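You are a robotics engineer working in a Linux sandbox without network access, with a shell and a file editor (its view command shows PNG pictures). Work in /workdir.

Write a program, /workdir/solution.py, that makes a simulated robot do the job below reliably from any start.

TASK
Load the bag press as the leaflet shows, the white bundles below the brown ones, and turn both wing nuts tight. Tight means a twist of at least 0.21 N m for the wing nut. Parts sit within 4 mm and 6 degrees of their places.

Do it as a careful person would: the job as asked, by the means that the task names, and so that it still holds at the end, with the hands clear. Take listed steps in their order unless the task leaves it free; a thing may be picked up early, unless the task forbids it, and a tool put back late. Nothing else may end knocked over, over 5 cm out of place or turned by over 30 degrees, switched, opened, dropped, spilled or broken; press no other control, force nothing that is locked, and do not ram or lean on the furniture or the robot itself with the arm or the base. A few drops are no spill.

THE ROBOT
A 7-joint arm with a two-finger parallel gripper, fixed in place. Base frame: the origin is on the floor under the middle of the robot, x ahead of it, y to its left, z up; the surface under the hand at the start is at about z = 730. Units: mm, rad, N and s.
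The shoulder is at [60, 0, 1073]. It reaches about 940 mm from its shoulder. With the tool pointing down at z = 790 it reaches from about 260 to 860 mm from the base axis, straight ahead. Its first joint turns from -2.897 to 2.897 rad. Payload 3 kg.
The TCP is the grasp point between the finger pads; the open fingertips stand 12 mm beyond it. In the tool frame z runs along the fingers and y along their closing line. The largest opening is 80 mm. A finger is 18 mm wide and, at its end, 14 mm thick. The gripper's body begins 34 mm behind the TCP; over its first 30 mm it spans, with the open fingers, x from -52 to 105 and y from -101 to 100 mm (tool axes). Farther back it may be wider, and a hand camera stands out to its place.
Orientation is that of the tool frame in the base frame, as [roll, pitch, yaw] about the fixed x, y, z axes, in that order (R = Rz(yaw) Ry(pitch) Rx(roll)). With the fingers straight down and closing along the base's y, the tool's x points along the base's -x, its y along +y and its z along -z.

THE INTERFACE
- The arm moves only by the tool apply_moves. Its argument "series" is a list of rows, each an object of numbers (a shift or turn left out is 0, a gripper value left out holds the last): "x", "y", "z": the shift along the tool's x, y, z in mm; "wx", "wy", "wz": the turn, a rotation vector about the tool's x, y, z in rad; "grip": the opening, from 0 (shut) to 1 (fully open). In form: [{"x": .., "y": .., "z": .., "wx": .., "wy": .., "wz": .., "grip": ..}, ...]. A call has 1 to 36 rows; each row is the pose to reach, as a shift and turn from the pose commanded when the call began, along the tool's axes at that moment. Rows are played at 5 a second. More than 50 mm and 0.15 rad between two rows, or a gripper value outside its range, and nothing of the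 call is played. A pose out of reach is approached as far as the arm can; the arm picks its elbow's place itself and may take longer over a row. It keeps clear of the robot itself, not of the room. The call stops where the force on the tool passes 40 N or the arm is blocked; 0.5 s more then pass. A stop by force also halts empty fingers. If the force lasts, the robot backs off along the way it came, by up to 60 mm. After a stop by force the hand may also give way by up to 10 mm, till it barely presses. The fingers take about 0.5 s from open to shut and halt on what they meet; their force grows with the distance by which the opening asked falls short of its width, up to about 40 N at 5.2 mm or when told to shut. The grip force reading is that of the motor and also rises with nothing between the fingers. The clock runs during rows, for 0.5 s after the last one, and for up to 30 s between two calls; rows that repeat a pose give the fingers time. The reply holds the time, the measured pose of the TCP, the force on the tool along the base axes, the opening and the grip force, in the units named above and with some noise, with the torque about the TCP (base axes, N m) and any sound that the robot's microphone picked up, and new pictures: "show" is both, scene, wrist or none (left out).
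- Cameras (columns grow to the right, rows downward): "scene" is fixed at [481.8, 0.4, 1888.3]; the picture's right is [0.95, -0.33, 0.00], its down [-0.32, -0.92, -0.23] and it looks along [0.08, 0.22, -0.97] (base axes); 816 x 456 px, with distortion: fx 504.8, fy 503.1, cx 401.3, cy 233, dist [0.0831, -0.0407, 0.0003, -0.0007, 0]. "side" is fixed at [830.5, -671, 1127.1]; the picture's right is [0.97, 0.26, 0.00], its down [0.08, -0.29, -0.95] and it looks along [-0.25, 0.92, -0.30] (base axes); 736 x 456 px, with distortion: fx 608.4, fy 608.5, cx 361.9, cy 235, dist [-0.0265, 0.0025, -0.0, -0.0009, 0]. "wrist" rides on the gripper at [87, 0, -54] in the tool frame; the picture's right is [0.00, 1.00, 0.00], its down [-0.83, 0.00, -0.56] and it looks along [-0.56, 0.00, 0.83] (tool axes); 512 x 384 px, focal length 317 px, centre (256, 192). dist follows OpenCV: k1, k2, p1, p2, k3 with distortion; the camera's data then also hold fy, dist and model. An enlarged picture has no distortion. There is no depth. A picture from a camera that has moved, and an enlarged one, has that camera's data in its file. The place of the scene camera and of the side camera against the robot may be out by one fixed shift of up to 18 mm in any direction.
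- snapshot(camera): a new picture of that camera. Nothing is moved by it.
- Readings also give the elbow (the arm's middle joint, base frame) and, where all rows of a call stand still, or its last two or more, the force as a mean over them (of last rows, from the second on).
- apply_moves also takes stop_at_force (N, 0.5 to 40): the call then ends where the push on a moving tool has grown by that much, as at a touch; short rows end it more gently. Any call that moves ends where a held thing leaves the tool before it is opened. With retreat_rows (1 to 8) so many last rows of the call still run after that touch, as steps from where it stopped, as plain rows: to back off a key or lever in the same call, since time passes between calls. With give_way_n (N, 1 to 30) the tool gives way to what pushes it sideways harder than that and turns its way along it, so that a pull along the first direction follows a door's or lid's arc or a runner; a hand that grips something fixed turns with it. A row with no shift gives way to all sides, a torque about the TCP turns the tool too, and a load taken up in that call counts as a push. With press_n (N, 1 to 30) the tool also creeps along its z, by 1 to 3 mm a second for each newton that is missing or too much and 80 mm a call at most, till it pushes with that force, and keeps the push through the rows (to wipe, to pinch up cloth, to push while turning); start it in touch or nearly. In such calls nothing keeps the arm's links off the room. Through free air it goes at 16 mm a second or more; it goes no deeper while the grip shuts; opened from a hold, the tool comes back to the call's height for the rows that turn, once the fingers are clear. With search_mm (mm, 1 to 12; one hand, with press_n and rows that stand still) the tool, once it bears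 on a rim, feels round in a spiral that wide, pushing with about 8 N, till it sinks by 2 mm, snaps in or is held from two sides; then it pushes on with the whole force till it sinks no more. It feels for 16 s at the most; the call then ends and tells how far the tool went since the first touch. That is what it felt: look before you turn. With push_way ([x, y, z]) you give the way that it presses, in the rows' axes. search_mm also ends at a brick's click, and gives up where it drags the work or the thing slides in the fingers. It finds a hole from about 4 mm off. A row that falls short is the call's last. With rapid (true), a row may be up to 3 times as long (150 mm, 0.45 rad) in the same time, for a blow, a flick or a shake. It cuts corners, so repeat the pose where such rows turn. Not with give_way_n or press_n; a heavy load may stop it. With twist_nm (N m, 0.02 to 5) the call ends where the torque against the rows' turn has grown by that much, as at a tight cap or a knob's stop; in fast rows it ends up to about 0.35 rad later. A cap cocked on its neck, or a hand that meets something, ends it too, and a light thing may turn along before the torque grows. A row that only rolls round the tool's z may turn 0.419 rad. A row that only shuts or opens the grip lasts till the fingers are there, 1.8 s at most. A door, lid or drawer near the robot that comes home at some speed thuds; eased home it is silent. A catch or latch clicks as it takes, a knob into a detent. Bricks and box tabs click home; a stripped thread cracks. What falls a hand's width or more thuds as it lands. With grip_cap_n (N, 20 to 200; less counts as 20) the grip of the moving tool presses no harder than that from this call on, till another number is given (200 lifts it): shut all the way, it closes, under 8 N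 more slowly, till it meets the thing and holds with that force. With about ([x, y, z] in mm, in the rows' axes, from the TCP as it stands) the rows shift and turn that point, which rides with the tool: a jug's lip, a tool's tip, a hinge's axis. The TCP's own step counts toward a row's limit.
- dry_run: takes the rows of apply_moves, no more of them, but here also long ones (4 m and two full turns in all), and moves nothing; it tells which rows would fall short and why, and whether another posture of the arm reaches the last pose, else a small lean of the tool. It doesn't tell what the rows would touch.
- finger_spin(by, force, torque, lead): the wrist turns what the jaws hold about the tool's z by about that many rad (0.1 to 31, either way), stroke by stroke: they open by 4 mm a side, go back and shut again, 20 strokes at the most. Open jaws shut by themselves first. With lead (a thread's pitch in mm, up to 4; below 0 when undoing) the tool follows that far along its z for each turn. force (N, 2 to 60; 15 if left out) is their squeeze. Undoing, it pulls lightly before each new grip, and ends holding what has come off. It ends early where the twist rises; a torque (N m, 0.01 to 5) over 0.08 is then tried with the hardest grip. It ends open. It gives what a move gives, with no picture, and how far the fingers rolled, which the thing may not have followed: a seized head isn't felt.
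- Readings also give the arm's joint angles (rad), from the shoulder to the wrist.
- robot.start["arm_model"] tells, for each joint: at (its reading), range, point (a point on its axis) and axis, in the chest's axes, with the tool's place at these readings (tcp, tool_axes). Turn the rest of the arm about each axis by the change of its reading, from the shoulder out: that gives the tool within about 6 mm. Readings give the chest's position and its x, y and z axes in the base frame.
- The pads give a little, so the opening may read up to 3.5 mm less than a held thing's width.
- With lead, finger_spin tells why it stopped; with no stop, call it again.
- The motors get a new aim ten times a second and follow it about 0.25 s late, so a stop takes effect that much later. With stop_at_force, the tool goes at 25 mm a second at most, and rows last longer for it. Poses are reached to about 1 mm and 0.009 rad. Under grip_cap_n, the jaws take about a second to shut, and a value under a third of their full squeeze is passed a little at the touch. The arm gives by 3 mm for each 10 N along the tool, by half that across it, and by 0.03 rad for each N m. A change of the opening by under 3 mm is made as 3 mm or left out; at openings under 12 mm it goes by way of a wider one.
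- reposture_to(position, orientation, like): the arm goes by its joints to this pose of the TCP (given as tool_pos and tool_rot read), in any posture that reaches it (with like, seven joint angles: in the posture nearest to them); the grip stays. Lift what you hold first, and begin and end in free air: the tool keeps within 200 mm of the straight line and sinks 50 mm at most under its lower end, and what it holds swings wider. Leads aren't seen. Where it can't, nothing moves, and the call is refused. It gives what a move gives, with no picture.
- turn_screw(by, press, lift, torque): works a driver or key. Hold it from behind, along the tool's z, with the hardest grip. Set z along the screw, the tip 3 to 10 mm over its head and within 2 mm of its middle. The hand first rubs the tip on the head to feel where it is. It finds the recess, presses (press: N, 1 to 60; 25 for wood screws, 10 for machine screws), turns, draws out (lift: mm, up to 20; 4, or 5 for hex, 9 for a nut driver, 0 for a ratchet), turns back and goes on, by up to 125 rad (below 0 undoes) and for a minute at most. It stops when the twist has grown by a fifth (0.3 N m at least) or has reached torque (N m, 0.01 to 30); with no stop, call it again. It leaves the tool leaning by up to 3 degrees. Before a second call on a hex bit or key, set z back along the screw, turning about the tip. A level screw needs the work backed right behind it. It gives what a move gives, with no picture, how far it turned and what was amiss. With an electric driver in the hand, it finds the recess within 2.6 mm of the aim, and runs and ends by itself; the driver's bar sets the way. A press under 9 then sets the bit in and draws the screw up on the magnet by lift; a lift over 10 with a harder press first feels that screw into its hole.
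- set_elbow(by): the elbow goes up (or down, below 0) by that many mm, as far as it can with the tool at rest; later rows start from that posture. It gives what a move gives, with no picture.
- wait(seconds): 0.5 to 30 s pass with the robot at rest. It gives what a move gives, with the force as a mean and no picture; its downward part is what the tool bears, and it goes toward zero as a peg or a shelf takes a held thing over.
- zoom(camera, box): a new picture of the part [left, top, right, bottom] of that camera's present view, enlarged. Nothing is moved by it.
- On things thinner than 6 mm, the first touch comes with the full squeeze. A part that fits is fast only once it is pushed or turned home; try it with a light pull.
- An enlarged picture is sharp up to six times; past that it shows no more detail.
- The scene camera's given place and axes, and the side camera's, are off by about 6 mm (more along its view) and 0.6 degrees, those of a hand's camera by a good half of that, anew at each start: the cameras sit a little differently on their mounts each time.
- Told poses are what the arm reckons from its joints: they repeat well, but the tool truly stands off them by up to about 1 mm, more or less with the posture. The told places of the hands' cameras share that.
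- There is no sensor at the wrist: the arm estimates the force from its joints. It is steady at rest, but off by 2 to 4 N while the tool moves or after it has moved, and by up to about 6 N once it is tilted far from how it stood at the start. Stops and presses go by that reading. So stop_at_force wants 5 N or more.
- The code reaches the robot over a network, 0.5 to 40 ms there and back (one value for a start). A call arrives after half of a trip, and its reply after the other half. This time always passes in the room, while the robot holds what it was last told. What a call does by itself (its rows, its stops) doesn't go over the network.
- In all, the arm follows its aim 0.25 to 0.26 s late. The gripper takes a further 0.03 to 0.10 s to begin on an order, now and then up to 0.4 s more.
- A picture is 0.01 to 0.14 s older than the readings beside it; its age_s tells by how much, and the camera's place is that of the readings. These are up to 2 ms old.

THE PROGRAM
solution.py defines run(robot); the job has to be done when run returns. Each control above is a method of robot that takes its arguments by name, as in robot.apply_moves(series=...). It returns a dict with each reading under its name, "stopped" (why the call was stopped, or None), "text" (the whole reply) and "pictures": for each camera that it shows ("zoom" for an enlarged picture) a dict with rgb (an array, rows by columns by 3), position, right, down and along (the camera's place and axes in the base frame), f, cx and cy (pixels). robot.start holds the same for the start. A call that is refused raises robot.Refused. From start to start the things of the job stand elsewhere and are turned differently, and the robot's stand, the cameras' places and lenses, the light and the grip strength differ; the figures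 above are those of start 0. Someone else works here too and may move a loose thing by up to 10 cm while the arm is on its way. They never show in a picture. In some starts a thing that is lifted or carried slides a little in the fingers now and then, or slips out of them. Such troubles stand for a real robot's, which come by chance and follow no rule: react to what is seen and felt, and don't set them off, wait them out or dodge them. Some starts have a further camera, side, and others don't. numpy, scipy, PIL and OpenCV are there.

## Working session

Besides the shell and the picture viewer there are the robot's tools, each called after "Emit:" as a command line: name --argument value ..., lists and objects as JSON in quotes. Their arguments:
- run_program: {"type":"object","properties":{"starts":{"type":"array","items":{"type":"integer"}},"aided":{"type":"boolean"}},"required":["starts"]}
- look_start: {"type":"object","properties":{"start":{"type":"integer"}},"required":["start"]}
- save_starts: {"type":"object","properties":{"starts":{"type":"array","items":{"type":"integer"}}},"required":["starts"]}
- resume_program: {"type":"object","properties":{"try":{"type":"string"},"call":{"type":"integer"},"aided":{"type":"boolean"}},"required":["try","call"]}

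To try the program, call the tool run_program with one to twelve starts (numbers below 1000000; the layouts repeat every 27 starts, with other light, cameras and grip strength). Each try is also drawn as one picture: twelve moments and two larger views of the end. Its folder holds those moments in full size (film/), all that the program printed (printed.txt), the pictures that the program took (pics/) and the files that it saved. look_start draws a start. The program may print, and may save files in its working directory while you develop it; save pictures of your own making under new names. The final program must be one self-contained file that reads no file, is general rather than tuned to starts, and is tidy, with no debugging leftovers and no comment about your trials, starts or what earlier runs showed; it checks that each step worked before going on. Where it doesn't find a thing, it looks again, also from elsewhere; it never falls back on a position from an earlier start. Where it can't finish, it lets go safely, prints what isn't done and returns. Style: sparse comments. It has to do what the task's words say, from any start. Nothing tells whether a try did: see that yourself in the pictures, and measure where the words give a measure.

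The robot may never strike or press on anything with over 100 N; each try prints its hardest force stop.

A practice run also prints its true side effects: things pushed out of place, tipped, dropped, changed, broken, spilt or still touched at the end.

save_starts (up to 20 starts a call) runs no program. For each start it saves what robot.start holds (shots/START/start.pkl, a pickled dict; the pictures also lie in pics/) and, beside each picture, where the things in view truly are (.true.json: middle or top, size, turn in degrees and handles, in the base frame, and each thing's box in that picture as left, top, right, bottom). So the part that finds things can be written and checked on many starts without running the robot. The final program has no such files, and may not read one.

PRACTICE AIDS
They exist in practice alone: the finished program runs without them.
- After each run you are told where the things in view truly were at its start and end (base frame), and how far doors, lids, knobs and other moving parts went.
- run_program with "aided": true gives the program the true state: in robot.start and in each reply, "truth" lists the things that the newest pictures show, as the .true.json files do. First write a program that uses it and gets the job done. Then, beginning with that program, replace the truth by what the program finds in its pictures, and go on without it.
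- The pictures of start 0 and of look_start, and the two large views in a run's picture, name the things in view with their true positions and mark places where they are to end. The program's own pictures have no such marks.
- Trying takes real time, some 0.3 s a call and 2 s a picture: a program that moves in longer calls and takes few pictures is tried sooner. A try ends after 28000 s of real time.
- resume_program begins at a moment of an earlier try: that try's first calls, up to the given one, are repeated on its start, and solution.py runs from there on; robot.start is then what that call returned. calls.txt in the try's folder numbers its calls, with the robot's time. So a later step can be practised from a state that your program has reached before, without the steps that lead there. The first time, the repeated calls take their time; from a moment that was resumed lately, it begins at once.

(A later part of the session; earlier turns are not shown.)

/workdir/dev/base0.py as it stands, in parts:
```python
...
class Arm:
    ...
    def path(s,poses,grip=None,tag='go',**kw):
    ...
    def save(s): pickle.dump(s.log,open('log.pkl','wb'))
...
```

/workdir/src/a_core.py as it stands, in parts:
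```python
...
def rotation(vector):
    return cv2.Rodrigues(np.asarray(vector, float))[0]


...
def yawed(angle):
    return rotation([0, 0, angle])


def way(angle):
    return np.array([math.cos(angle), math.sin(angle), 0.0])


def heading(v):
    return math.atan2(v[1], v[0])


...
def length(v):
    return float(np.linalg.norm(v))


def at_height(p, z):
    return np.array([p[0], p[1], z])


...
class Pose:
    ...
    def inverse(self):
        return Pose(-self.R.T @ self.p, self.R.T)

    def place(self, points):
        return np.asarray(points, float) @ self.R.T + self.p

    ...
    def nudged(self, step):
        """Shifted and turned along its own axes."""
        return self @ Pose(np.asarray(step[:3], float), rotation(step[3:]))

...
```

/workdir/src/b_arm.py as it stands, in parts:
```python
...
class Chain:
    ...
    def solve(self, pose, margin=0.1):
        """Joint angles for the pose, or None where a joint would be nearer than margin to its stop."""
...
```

Emit:
run_program --starts '[1,4,6,15,17,20,26,12]' --aided true

```text
start 1: the program ran to its end; ended at 146 s after 97 calls; force stops 0; side effects: none; picture: runs/021_start1/film.png
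truly, at the start (base frame, mm): press bed middle [725.0, -12.0, 801.0], turned -90.0 degrees; white bag bundle middle [663.0, 278.0, 738.0], turned -3.0 degrees; press board middle [682.0, -206.0, 735.0], turned -4.0 degrees; white bag bundle middle [562.0, -59.0, 738.0], turned -77.0 degrees; press board middle [733.0, -314.0, 735.0], turned 2.0 degrees; brown bag bundle middle [657.0, 188.0, 738.0], turned 2.0 degrees; press board middle [670.0, -470.0, 735.0], turned -19.0 degrees; brown bag bundle middle [624.0, 374.0, 738.0], turned 9.0 degrees; press beam middle [888.0, -7.0, 741.0], turned -64.0 degrees; washer middle [820.0, 255.0, 748.0], turned -81.0 degrees; washer middle [829.0, 201.0, 748.0], turned -81.0 degrees; wing nut middle [576.0, 505.0, 739.0], turned -51.0 degrees; wing nut middle [670.0, 507.0, 739.0], turned -16.0 degrees
truly, at the end (base frame, mm): press bed middle [725.0, -12.0, 801.0], turned -90.0 degrees; white bag bundle middle [663.0, 278.0, 738.0], turned -3.0 degrees; press board middle [682.0, -206.0, 735.0], turned -4.0 degrees; white bag bundle middle [562.0, -59.0, 738.0], turned -77.0 degrees; press board middle [733.0, -314.0, 735.0], turned 2.0 degrees; brown bag bundle middle [657.0, 188.0, 738.0], turned 2.0 degrees; press board middle [670.0, -470.0, 735.0], turned -19.0 degrees; brown bag bundle middle [624.0, 374.0, 738.0], turned 9.0 degrees; press beam middle [888.0, -7.0, 741.0], turned -64.0 degrees; washer middle [820.0, 255.0, 748.0], turned -81.0 degrees; washer middle [829.0, 201.0, 748.0], turned -81.0 degrees; wing nut middle [576.0, 505.0, 739.0], turned -51.0 degrees; wing nut middle [670.0, 507.0, 739.0], turned -16.0 degrees; washer rest middle [817.0, 275.0, 738.0], turned -81.0 degrees
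time_s: 4.0 tool_pos: [125.4, 333.5, 1080.0] tool_rot: [3.14, -0.002, -1.763] force: [-0.7, -0.8, -0.4] ft_torque: [0.16, 0.06, -0.21] opening: 80.0 g
time 146.1 29 26 [0.33  0.022 0.465 0.003 1.277] [0.532 0.123 0.768 0.006 1.6  ]

start 4: the program ran to its end; ended at 121 s after 87 calls; force stops 0; side effects: none; picture: runs/021_start4/film.png
truly, at the start (base frame, mm): press bed middle [371.0, 371.0, 801.0], turned -45.0 degrees; white bag bundle middle [96.0, 529.0, 738.0], turned 51.0 degrees; press board middle [464.0, 191.0, 735.0], turned 45.0 degrees; white bag bundle middle [326.0, 237.0, 738.0], turned -79.0 degrees; press board middle [595.0, 179.0, 735.0], turned 40.0 degrees; brown bag bundle middle [184.0, 453.0, 738.0], turned 48.0 degrees; press board middle [638.0, 69.0, 735.0], turned -135.0 degrees; brown bag bundle middle [-49.0, 607.0, 738.0], turned -24.0 degrees; press beam middle [446.0, 575.0, 741.0], turned 128.0 degrees; washer middle [209.0, 631.0, 748.0], turned -49.0 degrees; washer middle [245.0, 589.0, 748.0], turned -49.0 degrees; wing nut middle [294.0, 745.0, 739.0], turned -12.0 degrees; wing nut middle [374.0, 507.0, 739.0], turned 158.0 degrees
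truly, at the end (base frame, mm): press bed middle [371.0, 371.0, 801.0], turned -45.0 degrees; white bag bundle middle [96.0, 529.0, 738.0], turned 51.0 degrees; press board middle [464.0, 191.0, 735.0], turned 45.0 degrees; white bag bundle middle [326.0, 237.0, 738.0], turned -79.0 degrees; press board middle [595.0, 179.0, 735.0], turned 40.0 degrees; brown bag bundle middle [184.0, 453.0, 738.0], turned 48.0 degrees; press board middle [638.0, 69.0, 735.0], turned -135.0 degrees; brown bag bundle middle [-49.0, 607.0, 738.0], turned -24.0 degrees; press beam middle [446.0, 575.0, 741.0], turned 128.0 degrees; washer middle [209.0, 631.0, 748.0], turned -49.0 degrees; washer middle [245.0, 589.0, 748.0], turned -49.0 degrees; wing nut middle [294.0, 745.0, 739.0], turned -12.0 degrees; wing nut middle [374.0, 507.0, 739.0], turned 158.0 degrees; washer rest middle [196.0, 646.0, 738.0], turned -49.0 degrees
time_s: 4.5 tool_pos: [354.4, -169.7, 1080.1] tool_rot: [-3.141, 0.002, 2.616] force: [2.2, -0.3, -0.4] ft_torque: [0.03, 0.07, 0.09] opening: 80.0 gr
time 120.8 29 21 [0.297 0.063 0.427 0.004 1.176] [0.623 0.185 0.728 0.006 1.7  ]

start 6: the program ran to its end; ended at 123 s after 89 calls; force stops 0; side effects: none; picture: runs/021_start6/film.png
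truly, at the start (base frame, mm): press bed middle [511.0, 425.0, 801.0], turned -40.0 degrees; white bag bundle middle [246.0, 573.0, 738.0], turned 47.0 degrees; press board middle [627.0, 262.0, 735.0], turned 47.0 degrees; white bag bundle middle [411.0, 340.0, 738.0], turned -60.0 degrees; press board middle [711.0, 230.0, 735.0], turned 45.0 degrees; brown bag bundle middle [308.0, 505.0, 738.0], turned 47.0 degrees; press board middle [846.0, 136.0, 735.0], turned -97.0 degrees; brown bag bundle middle [127.0, 650.0, 738.0], turned -16.0 degrees; press beam middle [454.0, 750.0, 741.0], turned -42.0 degrees; washer middle [358.0, 716.0, 748.0], turned -36.0 degrees; washer middle [402.0, 683.0, 748.0], turned -36.0 degrees; wing nut middle [186.0, 727.0, 739.0], turned -139.0 degrees; wing nut middle [416.0, 597.0, 739.0], turned -32.0 degrees
truly, at the end (base frame, mm): press bed middle [511.0, 425.0, 801.0], turned -40.0 degrees; white bag bundle middle [246.0, 573.0, 738.0], turned 47.0 degrees; press board middle [627.0, 262.0, 735.0], turned 47.0 degrees; white bag bundle middle [411.0, 340.0, 738.0], turned -60.0 degrees; press board middle [711.0, 230.0, 735.0], turned 45.0 degrees; brown bag bundle middle [308.0, 505.0, 738.0], turned 47.0 degrees; press board middle [846.0, 136.0, 735.0], turned -97.0 degrees; brown bag bundle middle [127.0, 650.0, 738.0], turned -16.0 degrees; press beam middle [454.0, 750.0, 741.0], turned -42.0 degrees; washer middle [358.0, 716.0, 748.0], turned -36.0 degrees; washer middle [402.0, 683.0, 748.0], turned -36.0 degrees; wing nut middle [186.0, 727.0, 739.0], turned -139.0 degrees; wing nut middle [416.0, 597.0, 739.0], turned -32.0 degrees; washer rest middle [342.0, 727.0, 738.0], turned -36.0 degrees
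time_s: 4.9 tool_pos: [332.4, -202.5, 1080.0] tool_rot: [-3.14, 0.003, 2.503] force: [-0.6, -0.3, -0.2] ft_torque: [0.09, -0.07, 0.04] opening: 80.0 g
time 123.0 29 25 [0.288 0.034 0.483 0.003 1.204] [0.5   0.257 0.9   0.007 1.6  ]

start 15: the program ran to its end; ended at 120 s after 87 calls; force stops 0; side effects: none; picture: runs/021_start15/film.png
truly, at the start (base frame, mm): press bed middle [309.0, 385.0, 801.0], turned -136.0 degrees; white bag bundle middle [149.0, 473.0, 738.0], turned 41.0 degrees; press board middle [600.0, 257.0, 735.0], turned 57.0 degrees; white bag bundle middle [378.0, 177.0, 738.0], turned -71.0 degrees; press board middle [653.0, 114.0, 735.0], turned 28.0 degrees; brown bag bundle middle [215.0, 428.0, 738.0], turned 46.0 degrees; press board middle [732.0, 19.0, 735.0], turned 40.0 degrees; brown bag bundle middle [48.0, 570.0, 738.0], turned -23.0 degrees; press beam middle [363.0, 662.0, 741.0], turned 132.0 degrees; washer middle [258.0, 587.0, 748.0], turned -43.0 degrees; washer middle [298.0, 550.0, 748.0], turned -43.0 degrees; wing nut middle [154.0, 637.0, 739.0], turned -86.0 degrees; wing nut middle [97.0, 714.0, 739.0], turned -74.0 degrees; washer rest middle [244.0, 601.0, 738.0], turned -43.0 degrees
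truly, at the end (base frame, mm): press bed middle [309.0, 385.0, 801.0], turned -136.0 degrees; white bag bundle middle [149.0, 473.0, 738.0], turned 41.0 degrees; press board middle [600.0, 257.0, 735.0], turned 57.0 degrees; white bag bundle middle [378.0, 177.0, 738.0], turned -71.0 degrees; press board middle [653.0, 114.0, 735.0], turned 28.0 degrees; brown bag bundle middle [215.0, 428.0, 738.0], turned 46.0 degrees; press board middle [732.0, 19.0, 735.0], turned 40.0 degrees; brown bag bundle middle [48.0, 570.0, 738.0], turned -23.0 degrees; press beam middle [363.0, 662.0, 741.0], turned 132.0 degrees; washer middle [258.0, 587.0, 748.0], turned -43.0 degrees; washer middle [298.0, 550.0, 748.0], turned -43.0 degrees; wing nut middle [154.0, 637.0, 739.0], turned -86.0 degrees; wing nut middle [97.0, 714.0, 739.0], turned -74.0 degrees; washer rest middle [244.0, 601.0, 738.0], turned -43.0 degrees
short None [118.946   0.796] [ 2.845 -0.761 -0.724  2.662 -0.525  1.155  0.908] [ 2.39318986e+00 -6.70022288e-01  0.00000000e+00  2.67051406e+00
 -1.08523254e-04  1.14113283e+00  1.69628442e-04]
refused it found no way there; nothing moved
time_s: 11.3 tool_pos: [308.6, 385.3, 1020.1] tool_rot: [3.138, 0.0, -2.147] force: [0.9, 0.5, 0.8] ft_torque: [0.03, 0.11, 0.03] opening: 79.9 grip_f
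time 119.9 29 21 [0.324 0.053 0.454 0.004 1.224] [1.22  0.233 0.886 0.006 2.6  ]

start 17: the program ran to its end; ended at 130 s after 89 calls; force stops 0; side effects: none; picture: runs/021_start17/film.png
truly, at the start (base frame, mm): press bed middle [533.0, 398.0, 801.0], turned -45.0 degrees; white bag bundle middle [175.0, 509.0, 738.0], turned -51.0 degrees; press board middle [625.0, 187.0, 735.0], turned 45.0 degrees; white bag bundle middle [410.0, 270.0, 738.0], turned -45.0 degrees; press board middle [730.0, 118.0, 735.0], turned 44.0 degrees; brown bag bundle middle [307.0, 454.0, 738.0], turned 42.0 degrees; press board middle [829.0, 56.0, 735.0], turned 45.0 degrees; brown bag bundle middle [237.0, 798.0, 738.0], turned -8.0 degrees; press beam middle [653.0, 513.0, 741.0], turned 128.0 degrees; washer middle [387.0, 616.0, 748.0], turned -58.0 degrees; washer middle [416.0, 569.0, 748.0], turned -58.0 degrees; wing nut middle [310.0, 715.0, 740.0], turned 122.0 degrees; wing nut middle [425.0, 726.0, 739.0], turned -10.0 degrees
truly, at the end (base frame, mm): press bed middle [533.0, 398.0, 801.0], turned -45.0 degrees; white bag bundle middle [175.0, 509.0, 738.0], turned -51.0 degrees; press board middle [625.0, 187.0, 735.0], turned 45.0 degrees; white bag bundle middle [410.0, 270.0, 738.0], turned -45.0 degrees; press board middle [730.0, 118.0, 735.0], turned 44.0 degrees; brown bag bundle middle [307.0, 454.0, 738.0], turned 42.0 degrees; press board middle [829.0, 56.0, 735.0], turned 45.0 degrees; brown bag bundle middle [237.0, 798.0, 738.0], turned -8.0 degrees; press beam middle [653.0, 513.0, 741.0], turned 128.0 degrees; washer middle [387.0, 616.0, 748.0], turned -58.0 degrees; washer middle [416.0, 569.0, 748.0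], turned -58.0 degrees; wing nut middle [310.0, 715.0, 740.0], turned 122.0 degrees; wing nut middle [425.0, 726.0, 739.0], turned -10.0 degrees; washer rest middle [376.0, 632.0, 738.0], turned -58.0 degrees; banded white bag stack middle [389.0, 1039.0, 753.0], turned 45.0 degrees
time_s: 4.4 tool_pos: [320.4, -218.0, 1080.3] tool_rot: [3.14, -0.002, 2.447] force: [0.7, -0.5, 0.7] ft_torque: [0.09, -0.01, -0.08] opening: 80.0 gr
time 129.8 29 22 [0.346 0.03  0.471 0.004 1.236] [0.55  0.08  0.974 0.006 1.6  ]

start 20: the program ran to its end; ended at 114 s after 84 calls; force stops 0; side effects: none; picture: runs/021_start20/film.png
truly, at the start (base frame, mm): press bed middle [414.0, 337.0, 801.0], turned -40.0 degrees; white bag bundle middle [157.0, 487.0, 738.0], turned 41.0 degrees; press board middle [549.0, 192.0, 735.0], turned 38.0 degrees; white bag bundle middle [338.0, 220.0, 738.0], turned -52.0 degrees; press board middle [632.0, 148.0, 735.0], turned 45.0 degrees; brown bag bundle middle [209.0, 417.0, 738.0], turned 51.0 degrees; press board middle [730.0, 110.0, 735.0], turned -142.0 degrees; brown bag bundle middle [56.0, 622.0, 738.0], turned 142.0 degrees; press beam middle [576.0, 440.0, 741.0], turned -46.0 degrees; washer middle [271.0, 585.0, 748.0], turned -39.0 degrees; washer middle [314.0, 551.0, 748.0], turned -39.0 degrees; wing nut middle [240.0, 637.0, 747.0], turned 31.0 degrees; wing nut middle [363.0, 634.0, 739.0], turned 7.0 degrees; washer rest middle [256.0, 598.0, 738.0], turned -39.0 degrees
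truly, at the end (base frame, mm): press bed middle [414.0, 337.0, 801.0], turned -40.0 degrees; white bag bundle middle [157.0, 487.0, 738.0], turned 41.0 degrees; press board middle [549.0, 192.0, 735.0], turned 38.0 degrees; white bag bundle middle [338.0, 220.0, 738.0], turned -52.0 degrees; press board middle [632.0, 148.0, 735.0], turned 45.0 degrees; brown bag bundle middle [209.0, 417.0, 738.0], turned 51.0 degrees; press board middle [730.0, 110.0, 735.0], turned -142.0 degrees; brown bag bundle middle [56.0, 622.0, 738.0], turned 142.0 degrees; press beam middle [576.0, 440.0, 741.0], turned -46.0 degrees; washer middle [271.0, 585.0, 748.0], turned -39.0 degrees; washer middle [314.0, 551.0, 748.0], turned -39.0 degrees; wing nut middle [240.0, 637.0, 747.0], turned 31.0 degrees; wing nut middle [363.0, 634.0, 739.0], turned 7.0 degrees; washer rest middle [256.0, 598.0, 738.0], turned -39.0 degrees
time_s: 5.0 tool_pos: [333.9, -201.6, 1079.0] tool_rot: [3.141, -0.005, 2.508] force: [0.4, -1.5, -0.1] ft_torque: [0.21, -0.1, 0.14] opening: 79.9 gr
time 113.9 29 19 [0.32  0.101 0.506 0.003 1.179] [0.62  0.307 1.02  0.007 1.8  ]

start 26: the program ran to its end; ended at 117 s after 85 calls; force stops 0; side effects: none; picture: runs/021_start26/film.png
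truly, at the start (base frame, mm): press bed middle [455.0, 450.0, 801.0], turned 140.0 degrees; white bag bundle middle [182.0, 609.0, 738.0], turned 47.0 degrees; press board middle [551.0, 283.0, 735.0], turned 44.0 degrees; white bag bundle middle [340.0, 368.0, 738.0], turned -65.0 degrees; press board middle [644.0, 263.0, 735.0], turned 46.0 degrees; brown bag bundle middle [229.0, 498.0, 738.0], turned 47.0 degrees; press board middle [699.0, 112.0, 735.0], turned 60.0 degrees; brown bag bundle middle [63.0, 670.0, 738.0], turned 79.0 degrees; press beam middle [537.0, 543.0, 741.0], turned -39.0 degrees; washer middle [329.0, 662.0, 748.0], turned -56.0 degrees; washer middle [360.0, 616.0, 748.0], turned -56.0 degrees; wing nut middle [493.0, 767.0, 739.0], turned -27.0 degrees; wing nut middle [182.0, 777.0, 739.0], turned -61.0 degrees; washer rest middle [318.0, 678.0, 738.0], turned -56.0 degrees
truly, at the end (base frame, mm): press bed middle [455.0, 450.0, 801.0], turned 140.0 degrees; white bag bundle middle [182.0, 609.0, 738.0], turned 47.0 degrees; press board middle [551.0, 283.0, 735.0], turned 44.0 degrees; white bag bundle middle [340.0, 368.0, 738.0], turned -65.0 degrees; press board middle [644.0, 263.0, 735.0], turned 46.0 degrees; brown bag bundle middle [229.0, 498.0, 738.0], turned 47.0 degrees; press board middle [699.0, 112.0, 735.0], turned 60.0 degrees; brown bag bundle middle [63.0, 670.0, 738.0], turned 79.0 degrees; press beam middle [537.0, 543.0, 741.0], turned -39.0 degrees; washer middle [329.0, 662.0, 748.0], turned -56.0 degrees; washer middle [360.0, 616.0, 748.0], turned -56.0 degrees; wing nut middle [493.0, 767.0, 739.0], turned -27.0 degrees; wing nut middle [182.0, 777.0, 739.0], turned -61.0 degrees; washer rest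 middle [318.0, 678.0, 738.0], turned -56.0 degrees
short None [75.185  0.394] [ 2.693 -0.733 -0.597  2.644 -0.419  1.173  0.543] [ 2.24640834e+00 -6.70020845e-01  0.00000000e+00  2.67020424e+00
 -3.15554662e-05  1.14133661e+00 -1.83416389e-04]
refused it found no way there; nothing moved
time_s: 10.4 tool_pos: [154.3, 480.0, 1040.5] tool_rot: [-3.141, 0.0, -1.843] force: [-0.6, 0.2, -0.8] ft_torque: [-0.1, -0.02, -0.14] opening: 80.0 g
time 117.2 29 18 [0.348 0.037 0.489 0.003 1.289] [0.944 0.121 0.873 0.007 2.3  ]

start 12: the program ran to its end; ended at 129 s after 91 calls; force stops 0; side effects: none; picture: runs/021_start12/film.png
truly, at the start (base frame, mm): press bed middle [535.0, 412.0, 801.0], turned -44.0 degrees; white bag bundle middle [550.0, 701.0, 738.0], turned -9.0 degrees; press board middle [637.0, 233.0, 735.0], turned 43.0 degrees; white bag bundle middle [400.0, 345.0, 738.0], turned 122.0 degrees; press board middle [704.0, 170.0, 735.0], turned 42.0 degrees; brown bag bundle middle [339.0, 483.0, 738.0], turned 42.0 degrees; press board middle [822.0, 30.0, 735.0], turned 5.0 degrees; brown bag bundle middle [171.0, 641.0, 738.0], turned 43.0 degrees; press beam middle [652.0, 478.0, 741.0], turned -43.0 degrees; washer middle [429.0, 639.0, 748.0], turned -45.0 degrees; washer middle [467.0, 600.0, 748.0], turned -45.0 degrees; wing nut middle [309.0, 606.0, 739.0], turned 85.0 degrees; wing nut middle [227.0, 496.0, 739.0], turned 143.0 degrees
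truly, at the end (base frame, mm): press bed middle [535.0, 412.0, 801.0], turned -44.0 degrees; white bag bundle middle [550.0, 701.0, 738.0], turned -9.0 degrees; press board middle [637.0, 233.0, 735.0], turned 43.0 degrees; white bag bundle middle [400.0, 345.0, 738.0], turned 122.0 degrees; press board middle [704.0, 170.0, 735.0], turned 42.0 degrees; brown bag bundle middle [339.0, 483.0, 738.0], turned 42.0 degrees; press board middle [822.0, 30.0, 735.0], turned 5.0 degrees; brown bag bundle middle [171.0, 641.0, 738.0], turned 43.0 degrees; press beam middle [652.0, 478.0, 741.0], turned -43.0 degrees; washer middle [429.0, 639.0, 748.0], turned -45.0 degrees; washer middle [467.0, 600.0, 748.0], turned -45.0 degrees; wing nut middle [309.0, 606.0, 739.0], turned 85.0 degrees; wing nut middle [227.0, 496.0, 739.0], turned 143.0 degrees; washer rest middle [414.0, 654.0, 738.0], turned -45.0 degrees
time_s: 3.9 tool_pos: [-58.9, 365.4, 1050.2] tool_rot: [-3.14, 0.003, -1.957] force: [0.9, 0.4, -0.7] ft_torque: [0.04, 0.07, -0.03] opening: 80.0 gri
short None [34.076  0.329] [ 2.658 -0.714 -0.569  2.635 -0.398  1.169  0.588] [ 2.11069598e+00 -6.69747389e-01  0.00000000e+00  2.67045404e+00
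 -9.43677919e-05  1.14083498e+00  2.31052247e-04]
refused it found no way there; nothing moved
time 128.9 29 23 [0.335 0.04  0.403 0.004 1.213] [1.05  0.277 0.779 0.006 2.4  ]
```

```bash
cd /workdir && cat > src/c_view.py <<'E'
# ---------------------------------------------------------------- pictures

def camera_pose(picture):
    axes = np.c_[picture["right"], picture["down"], picture["along"]]
    return Pose(np.array(picture["position"], float), Rotation.from_matrix(axes).as_matrix())


class View:
    """A picture with its camera; pixel (0, 0) is the middle of the top left one."""

    def __init__(self, picture, correction=None):
        self.rgb = np.asarray(picture["rgb"], np.float32)
        self.told = camera_pose(picture)
        self.pose = self.told if correction is None else self.told @ correction
        self.focal = np.array([picture["f"], picture.get("fy", picture["f"])])
        self.middle = np.array([picture["cx"], picture["cy"]]) - 0.5
        self.radial = picture["dist"][:2] if "dist" in picture else (0, 0)
        self.size = np.array(self.rgb.shape[1::-1])

    def project(self, points):
        local = self.pose.local(points)
        flat = np.clip(local[..., :2] / np.maximum(local[..., 2:], 1), -1.5, 1.5)
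        r2 = (flat ** 2).sum(-1, keepdims=True)
        return flat * (1 + self.radial[0] * r2 + self.radial[1] * r2 ** 2) * self.focal + self.middle

    def holds(self, pixels, border=0):
        return np.all((pixels >= border) & (pixels <= self.size - 1 - border), axis=-1)


def sample(image, pixels):
    return cv2.remap(image, np.asarray(pixels, np.float32), None, cv2.INTER_LINEAR, borderMode=cv2.BORDER_REPLICATE)


E
cat > dev/data.py <<'E'
import pickle,glob,json,os,sys
import numpy as np
os.chdir('/workdir')
def src(*names):
    return ''.join(open(glob.glob(f'/workdir/src/{n}_*.py')[0]).read() for n in names)
def logs():
    out={}
    for f in sorted(glob.glob('runs/02[01]_start*/log.pkl')):
        out[int(f.split('start')[1].split('/')[0])]=pickle.load(open(f,'rb'))
    return out
def shot(k):
    s=pickle.load(open(f'shots/{k}/start.pkl','rb')); T={}
    for c in ('scene','side','wrist'):
        f=f'shots/{k}/pics/000_{c}.true.json'
        if os.path.exists(f):
            for t in json.load(open(f))['things']: T[(t['name'],tuple(t['centre']))]=t
    return s,list(T.values())
E
cat > dev/t_col.py <<'E'
exec(open('/workdir/dev/data.py').read()); exec(src('a','b','c'))
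np.set_printoptions(precision=2,suppress=True,linewidth=200)
from collections import defaultdict
L=logs()
for cam in ('scene','wrist'):
  S=defaultdict(list)
  for k,log in L.items():
    T=log[0]['truth']
    for l in (log[:1] if cam=='scene' else [l for l in log[1:] if l['pic']['f']<320]):
        v=View(l['pic']); lg=np.log(v.rgb+4); F=np.dstack([lg[...,0]-lg[...,1],lg[...,2]-lg[...,1],lg[...,1]])
        m=F[...,0]<np.percentile(F[...,0],15)+.08
        t0=np.median(F[m],0); S['table'].append(t0)
        for t in T:
            if t['size'][0]<100 or t['name']=='leaflet': continue
            z=t['foot_top_z'][1] if 'bed' not in t['name'] else 744
            P=Pose(at_height(t['centre'],z),yawed(radians(t['yaw']))).place([[x,y,0] for x in np.linspace(-.35,.35,15)*t['size'][0] for y in (-8,0,8)])
            px=v.project(P)
            if v.holds(px).all() and (cam=='scene' or px[:,1].max()<280): S[t['name']].append(np.median(sample(F,px[None])[0],0)-t0)
  print(cam)
  for n,x in S.items(): print('%-24s'%n,len(x),np.percentile(x,2,0),np.median(x,0),np.percentile(x,98,0))
E
python3 dev/t_col.py; python3 - <<'E'
exec(open('/workdir/dev/data.py').read())
from PIL import Image
L=logs(); W=Image.new('RGB',(816*2,456*3))
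for i,k in enumerate([1,4,6,15,17,26]): W.paste(Image.fromarray(L[k][0]['pic']['rgb']),(816*(i%2),456*(i//2)))
W.save('tmp/m1.png')
E
```

```text
scene
table                    10 [-0.26 -0.15  4.44] [-0.17 -0.09  4.71] [-0.14 -0.05  4.94]
press bed                10 [ 0.2   0.06 -0.58] [ 0.21  0.06 -0.45] [ 0.21  0.07 -0.34]
white bag bundle         20 [0.14 0.01 0.4 ] [0.23 0.02 0.59] [0.25 0.11 0.92]
press board              30 [ 0.25 -0.25 -0.01] [ 0.36 -0.22  0.36] [ 0.39 -0.14  0.54]
brown bag bundle         20 [ 0.25 -0.34 -0.04] [ 0.43 -0.3   0.14] [ 0.44 -0.15  0.41]
press beam               10 [ 0.49 -0.14 -0.79] [ 1.08 -0.13 -0.68] [ 1.12 -0.04 -0.38]
wrist
table                    200 [-0.26 -0.17  4.56] [-0.19 -0.08  4.78] [-0.15 -0.01  5.13]
press bed                83 [ 0.2   0.05 -0.74] [ 0.22  0.06 -0.5 ] [ 0.23  0.07 -0.22]
press board              81 [ 0.34 -0.27 -0.08] [ 0.37 -0.24  0.17] [ 0.39 -0.21  0.39]
press beam               38 [ 1.   -0.17 -1.03] [ 1.1  -0.14 -0.74] [ 1.14 -0.09 -0.55]
white bag bundle         98 [ 0.19 -0.    0.31] [0.23 0.01 0.56] [0.25 0.05 0.75]
brown bag bundle         71 [ 0.41 -0.34 -0.19] [ 0.43 -0.31  0.08] [ 0.46 -0.26  0.23]
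```

View /workdir/tmp/m1.png

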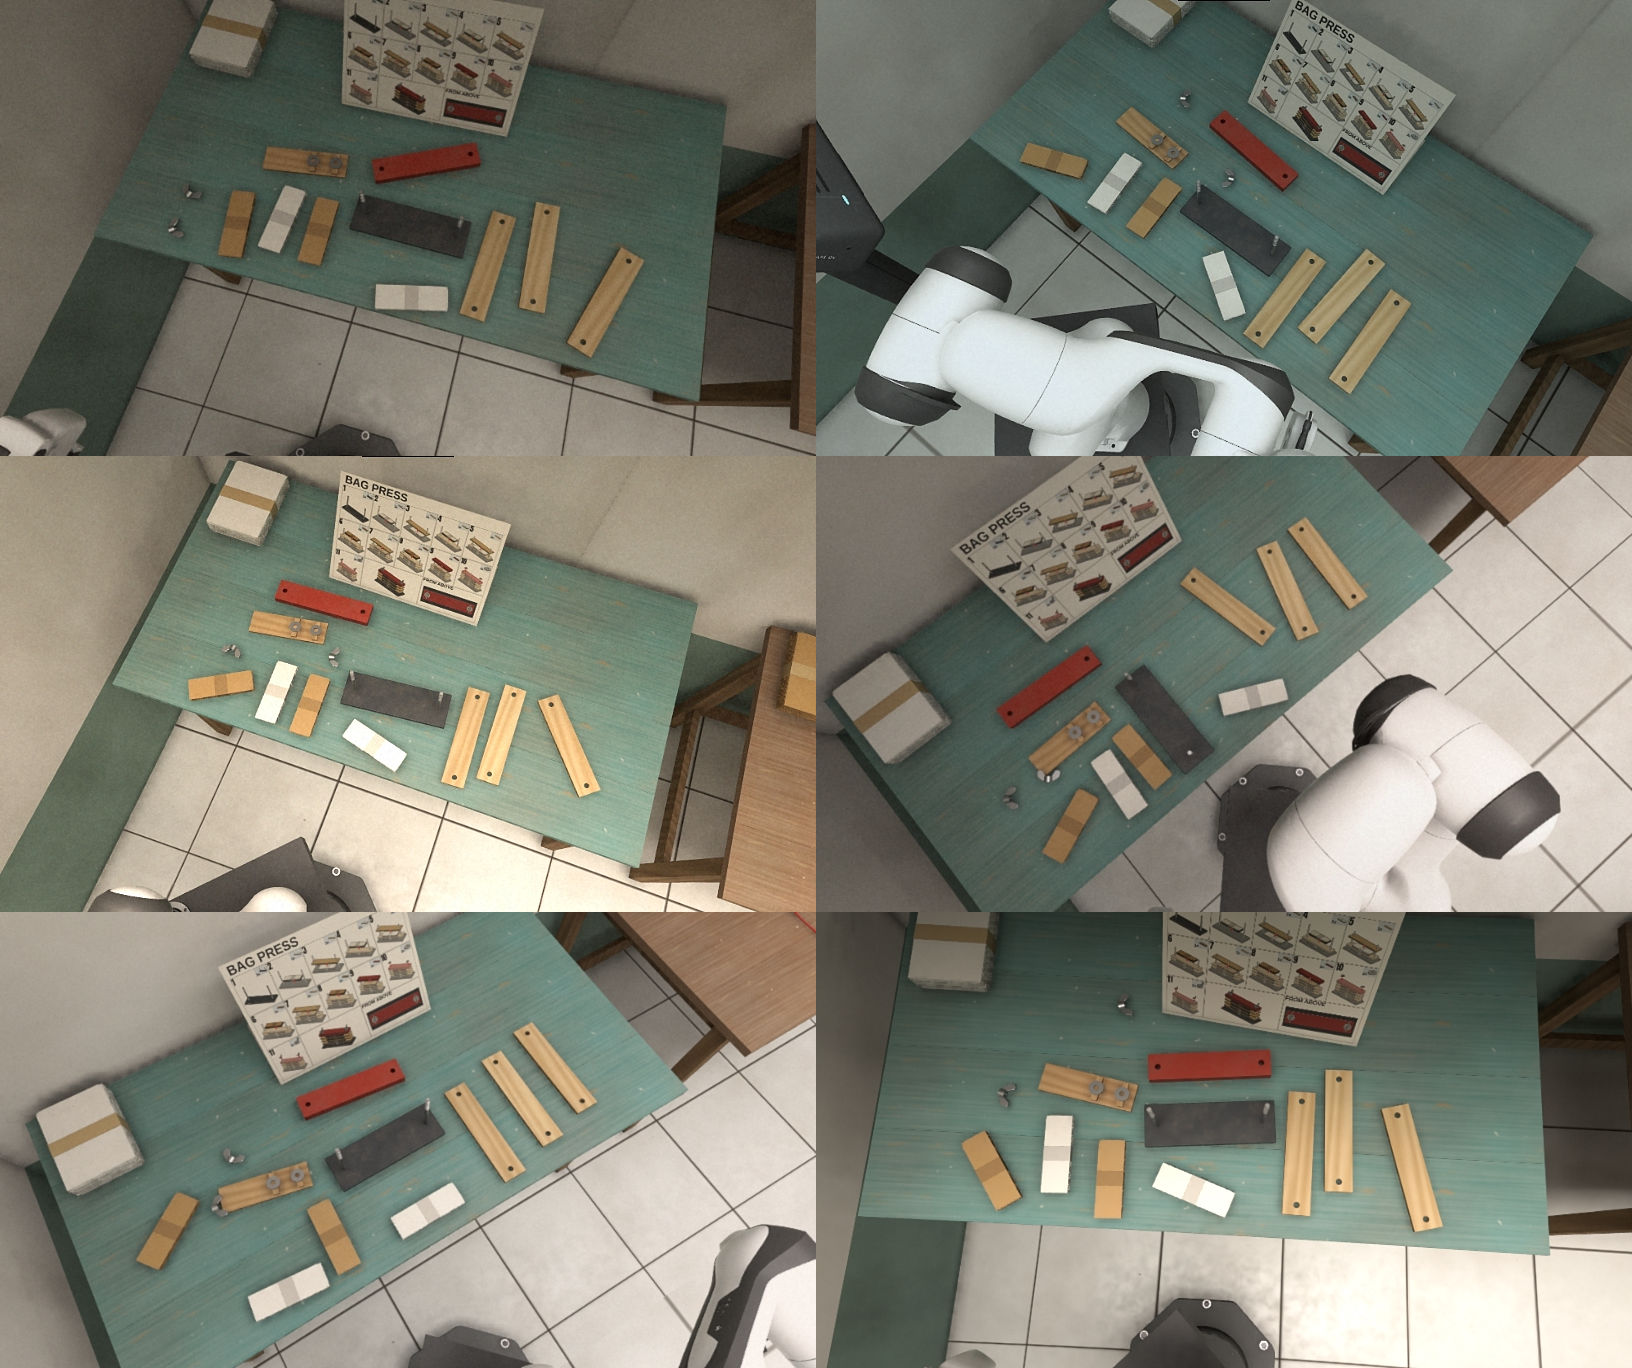

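```bash
cd /workdir && cat > src/c_view.py <<'E'
# ---------------------------------------------------------------- pictures

def camera_pose(picture):
    axes = np.c_[picture["right"], picture["down"], picture["along"]]
    return Pose(np.array(picture["position"], float), Rotation.from_matrix(axes).as_matrix())


def sample(image, pixels):
    return cv2.remap(image, np.asarray(pixels, np.float32), None, cv2.INTER_LINEAR, borderMode=cv2.BORDER_REPLICATE)


def ramp(x, zero, one):
    return np.clip((x - zero) / (one - zero), 0, 1)


class View:
    """A picture and its camera. Its tones are log(red/green), log(blue/green) and log(green)."""

    def __init__(self, picture, correction=None):
        self.rgb = cv2.GaussianBlur(np.asarray(picture["rgb"], np.float32), (0, 0), 0.7)
        red, green, blue = cv2.split(np.log(self.rgb + 4))
        self.tones = cv2.merge([red - green, blue - green, green])
        self.told = camera_pose(picture)
        self.pose = self.told if correction is None else self.told @ correction
        self.focal = np.array([picture["f"], picture.get("fy", picture["f"])])
        self.middle = np.array([picture["cx"], picture["cy"]]) - 0.5
        self.radial = picture["dist"][:2] if "dist" in picture else (0, 0)
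        self.size = np.array(self.rgb.shape[1::-1])

    def project(self, points):
        local = self.pose.local(points)
        flat = np.clip(local[..., :2] / np.maximum(local[..., 2:], 1), -1.2, 1.2)
        r2 = (flat ** 2).sum(-1, keepdims=True)
        return flat * (1 + self.radial[0] * r2 + self.radial[1] * r2 ** 2) * self.focal + self.middle

    def holds(self, pixels, border=0):
        return np.all((pixels >= border) & (pixels <= self.size - 1 - border), axis=-1)

    def pixels_per_mm(self, point):
        return self.focal[0] / self.pose.local(point)[2]

    def table_tone(self):
        """The table is the greenest large thing in view."""
        tones = self.tones[::3, ::3].reshape(-1, 3)
        return np.median(tones[tones[:, 0] < np.percentile(tones[:, 0], 12) + 0.06], axis=0)

    def edges_near(self, pixels, normals, reach):
        """For each pixel, the offset along its normal to the likeliest edge, and how clear that is."""
        steps = np.arange(-math.ceil(reach) - 2, math.ceil(reach) + 3)
        grid = pixels[:, None] + steps[:, None] * normals[:, None]
        along = normals[:, None, ::-1] * [1, -1]
        profile = sum(sample(self.rgb, grid + t * along) for t in (-1.5, 0, 1.5)) / 3
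        slope = profile[:, 2:] - profile[:, :-2]
        slope = np.linalg.norm(slope + 2 * (slope - slope.mean(-1, keepdims=True)), axis=-1)
        before, here, after = slope[:, :-2], slope[:, 1:-1], slope[:, 2:]
        offsets = steps[2:-2] + np.clip(0.5 * (after - before) / np.maximum(2 * here - before - after, 1e-6), -1, 1)
        clear = here / (here + 15) * ((here >= before) & (here > after))
        best = np.arange(len(pixels)), np.argmax(clear * np.exp(-(offsets / reach) ** 2), axis=1)
        return offsets[best], clear[best]


def fit_edges(views, outline, pose_of, spread, reaches):
    """Fits an outline to the edges in the views.

    pose_of(x, view) poses it for the unknowns x, which start at 0 and are known to about spread.
    reaches are the search widths in mm, round by round. Gives x and the share of the outline that lies on an edge.
    """
    spread = np.asarray(spread, float)
    x = np.zeros(len(spread))
    share = 0.0
    for reach in reaches:
        rows = []
        for view in views:
            pose = pose_of(x, view)
            points, tangents = outline(pose.local(view.pose.p))
            pixels = view.project(pose.place(points))
            ahead = view.project(pose.place(points + 0.1 * tangents)) - pixels
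            normals = ahead[:, ::-1] * [1, -1] / (np.linalg.norm(ahead, axis=1, keepdims=True) + 1e-9)
            seen = view.holds(pixels, 4)
            if seen.sum() < 8:
                continue
            points, pixels, normals = points[seen], pixels[seen], normals[seen]
            wide = max(1.5, reach * view.pixels_per_mm(pose.p))
            offsets, clear = view.edges_near(pixels, normals, wide)
            slopes = [((view.project(pose_of(x + 1e-3 * step, view).place(points)) - pixels) * normals).sum(1) / 1e-3
                      for step in np.diag(spread)]
            rows.append(np.c_[np.transpose(slopes), offsets, clear, np.full(len(points), wide)])
        if not rows:
            return x, 0.0
        rows = np.vstack(rows)
        J, (offsets, clear, wide) = rows[:, :-3], rows[:, -3:].T
        step = np.zeros(len(x))
        for tolerance in (0.6, 0.4, 0.3, 0.3):
            weights = clear / (1 + ((offsets - J @ step) / (tolerance * wide)) ** 2) ** 2 / (1 + 0.3 * wide) ** 2
            step = np.linalg.solve((J.T * weights) @ J + np.eye(len(x)), (J.T * weights) @ offsets - x / spread)
        x = x + step * spread
        share = float(np.mean(ramp(clear, 0.1, 0.4) * np.exp(-((offsets - J @ step) / (0.7 * wide)) ** 2)))
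    return x, share


def fit_pose(views, outline, guess, spread, reaches):
    """Refines a pose; spread holds how far it may be off along and about its own axes."""
    free = np.flatnonzero(spread)

    def pose_of(x, _=None):
        step = np.zeros(6)
        step[free] = x
        return guess.nudged(step)

    x, share = fit_edges(views, outline, pose_of, np.asarray(spread)[free], reaches)
    return pose_of(x), share


E
cat > src/d_models.py <<'E'
# ---------------------------------------------------------------- outlines, as (points, tangents) seen from an eye

def segment(a, b, gap=5.0):
    a, b = np.array(a, float), np.array(b, float)
    n = max(1, round(length(b - a) / gap))
    return a + np.outer((np.arange(n) + 0.5) / n, b - a), np.tile((b - a) / length(b - a), (n, 1))


def circle(middle, radius, n, facing=0.0, half=pi):
    angles = facing + half * ((np.arange(n) + 0.5) * 2 / n - 1)
    cos, sin = np.cos(angles), np.sin(angles)
    return middle + radius * np.c_[cos, sin, np.zeros(n)], np.c_[-sin, cos, np.zeros(n)]


def flanks(middle, radius, bottom, top, eye, gap):
    """The two lines that bound an upright cylinder."""
    toward = eye - middle
    angle = math.acos(min(1, radius / max(length(toward[:2]), 1e-6)))
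    feet = [middle + radius * way(heading(toward) + side * angle) for side in (-1, 1)]
    return [segment(at_height(foot, bottom), at_height(foot, top), gap) for foot in feet]


def joined(pieces):
    return np.vstack([piece[0] for piece in pieces]), np.vstack([piece[1] for piece in pieces])


def slab_edges(size, eye):
    """The silhouette of a slab that stands on z = 0."""
    half = np.array(size) / 2
    pieces = []
    for axis, side in product((0, 1), (-1, 1)):
        ends = np.zeros((2, 3))
        ends[:, axis] = side * half[axis]
        ends[:, 1 - axis] = np.array([-1, 1]) * (half[1 - axis] - 3)
        ends[:, 2] = 0 if side * eye[axis] > half[axis] else size[2]
        pieces.append(segment(*ends))
    return pieces


def stud_outline(eye, tip=np.zeros(3), shaft=9.0):
    return joined([circle(tip, 4, 24)] + flanks(tip, 5, tip[2] - shaft, tip[2] - 1.5, eye, max(1, shaft / 20)))


def bed_outline(eye):
    studs = [stud_outline(eye, np.array([x, 0, 142.0]), 100) for x in (-108, 108)]
    return joined(slab_edges((270, 90, 14), eye) + studs)


E
cat > dev/t_cal.py <<'E'
exec(open('/workdir/dev/data.py').read()); exec(src('a','b','c','d'))
np.set_printoptions(precision=2,suppress=True,linewidth=200)
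def draw(v,pose,outline,s=2):
    im=cv2.resize(v.rgb,None,fx=s,fy=s,interpolation=cv2.INTER_CUBIC).clip(0,255).astype(np.uint8)
    for u in v.project(pose.place(outline(pose.local(v.pose.p))[0])): cv2.circle(im,tuple(int(c) for c in np.round((u+.5)*s-.5)),1,(255,0,255),-1)
    return im
def calib(views,guess,outline=bed_outline):
    def parts(x): return guess.nudged([x[0],x[1],x[2],0,0,x[3]]), Pose(x[4:7],rotation(x[7:]))
    def pose_of(x,v):
        b,c=parts(x); return v.pose@(v.told@c).inverse()@b
    x,sh=fit_edges(views,outline,pose_of,[5,5,1,.03,4,4,4,.01,.01,.01],[7,5,4,3,2,1.5,1,1,.7])
    return *parts(x),sh,x
if __name__=='__main__':
  L=logs(); C={}
  for k,log in L.items():
    t=[t for t in log[0]['truth'] if t['name']=='press bed'][0]
    g=Pose(at_height(t['centre'],730),yawed(radians(t['yaw'])))
    V=[View(l['pic']) for l in log if l['tag']=='bed']
    for sel in (range(12),range(0,12,2),range(1,12,2)):
        b,c,sh,x=calib([V[i] for i in sel],g); x[[3,7,8,9]]*=57.3
        print(k,x,round(sh,2))
        if len(sel)==12: C[k]=(b.p,b.R,c.p,c.R)
  pickle.dump(C,open('tmp/cal.pkl','wb'))
E
python3 dev/t_cal.py
```

```text
14 [ 0.88 -1.21 -0.55 -0.49 -1.18  1.72  2.22 -0.11  0.63 -0.06] 0.47
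14 [ 1.27 -1.62  0.22 -0.65  0.12  1.52  0.41 -0.14 -0.01 -0.07] 0.51
14 [-1.59  0.17  0.49 -0.68  2.34  3.09  5.52 -0.06  0.26 -0.03] 0.76
22 [-0.91  0.52 -0.73 -0.1   0.78  0.34 -0.3  -0.3   0.4   0.21] 0.45
22 [-0.65  0.32 -0.64 -0.15  1.4  -0.22  0.02 -0.41  0.09  0.2 ] 0.48
22 [ 1.13 -0.57  0.17  0.07  3.68  1.42  2.49 -0.25  0.18  0.01] 0.7
1 [ 1.09  0.13  0.34 -0.24  1.14 -1.32  1.06 -0.06  0.16 -0.14] 0.65
1 [ 1.11  0.08  0.43 -0.08  1.12 -0.69  0.91  0.05  0.19 -0.24] 0.61
1 [ 1.11  0.15  0.31 -0.33  1.26 -1.18  0.8  -0.03  0.11 -0.07] 0.71
12 [-0.09  1.    0.33  0.13 -1.53 -1.29 -7.85 -0.12  0.18 -0.11] 0.66
12 [-0.1   0.79 -0.13 -0.08 -0.74 -0.69  0.92  0.17 -0.14 -0.01] 0.44
12 [-0.01  0.84 -0.36  0.24 -1.35 -1.96 -7.56 -0.17  0.16 -0.23] 0.72
15 [ 1.32  1.03  0.24  0.32 -1.42 -2.05 -2.57 -0.32 -0.03  0.07] 0.76
15 [ 1.61  1.03  0.1   0.2  -1.04 -1.56 -3.06 -0.21 -0.08  0.14] 0.81
15 [ 1.23  1.04  0.4   0.34 -1.23 -2.11 -2.55 -0.35 -0.08  0.01] 0.73
17 [-0.44 -0.82 -0.28  0.19  0.28 -2.13  2.22  0.3  -0.78 -0.06] 0.63
17 [-0.92  1.2  -0.01  0.21  0.58 -0.43  1.13  0.17 -0.63 -0.03] 0.49
17 [-0.2  -0.65  0.72  0.15  0.64 -3.85  2.53 -0.05 -0.83 -0.05] 0.7
20 [-0.16 -0.39 -0.26  0.51 -1.26 -0.96 -3.17 -0.34 -0.33  0.17] 0.66
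20 [-0.16 -0.41  0.3   0.46 -0.98 -0.81 -3.3  -0.37 -0.43  0.22] 0.62
20 [-0.1  -0.47 -0.75  0.45 -0.89 -1.1  -3.68 -0.33 -0.43  0.17] 0.72
26 [ 0.4   0.49 -0.87  0.13  1.99 -3.83 -0.02  0.16  0.06  0.12] 0.67
26 [ 0.48 -1.17 -0.13  0.13  1.68 -2.03 -0.07  0.14  0.13  0.12] 0.51
26 [ 0.47  0.32  0.22  0.42  1.53 -4.46 -0.47  0.    0.21 -0.11] 0.75
4 [-0.78 -0.86 -0.31  0.13  0.24 -2.41 -0.91  0.35 -0.05  0.14] 0.69
4 [-0.7  -0.85 -0.51  0.26 -0.04 -1.8  -1.34  0.47  0.04  0.05] 0.68
4 [-0.73 -0.93  0.27  0.27  0.16 -4.47 -0.17 -0.03  0.01  0.02] 0.75
6 [ 1.4   0.13  0.13  0.3  -2.01 -1.36 -3.25  0.03 -0.19 -0.07] 0.67
6 [ 1.48  0.04 -0.02  0.6  -2.01 -0.51 -3.45  0.19 -0.14 -0.31] 0.65
6 [ 1.42  0.05  0.02  0.36 -2.04 -2.48 -2.75 -0.15 -0.17 -0.16] 0.73
```

```bash
cd /workdir && cat > dev/t_cal2.py <<'E'
__name__='x'; exec(open('/workdir/dev/t_cal.py').read())
from PIL import Image
L=logs(); k=int(sys.argv[1]); log=L[k]
t=[t for t in log[0]['truth'] if t['name']=='press bed'][0]
g=Pose(at_height(t['centre'],730),yawed(radians(t['yaw'])))
V=[View(l['pic']) for l in log if l['tag']=='bed']
b,c,sh,x=calib(V,g)
ims=[]
for i in (0,2,6,8):
    v=V[i]; v.pose=v.told@c; ims.append(draw(v,b,bed_outline,2)[:560])
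Image.fromarray(np.vstack([np.hstack(ims[:2]),np.hstack(ims[2:])])).save('tmp/m1.png')
E
python3 dev/t_cal2.py 14
```

```text
(no output)
```

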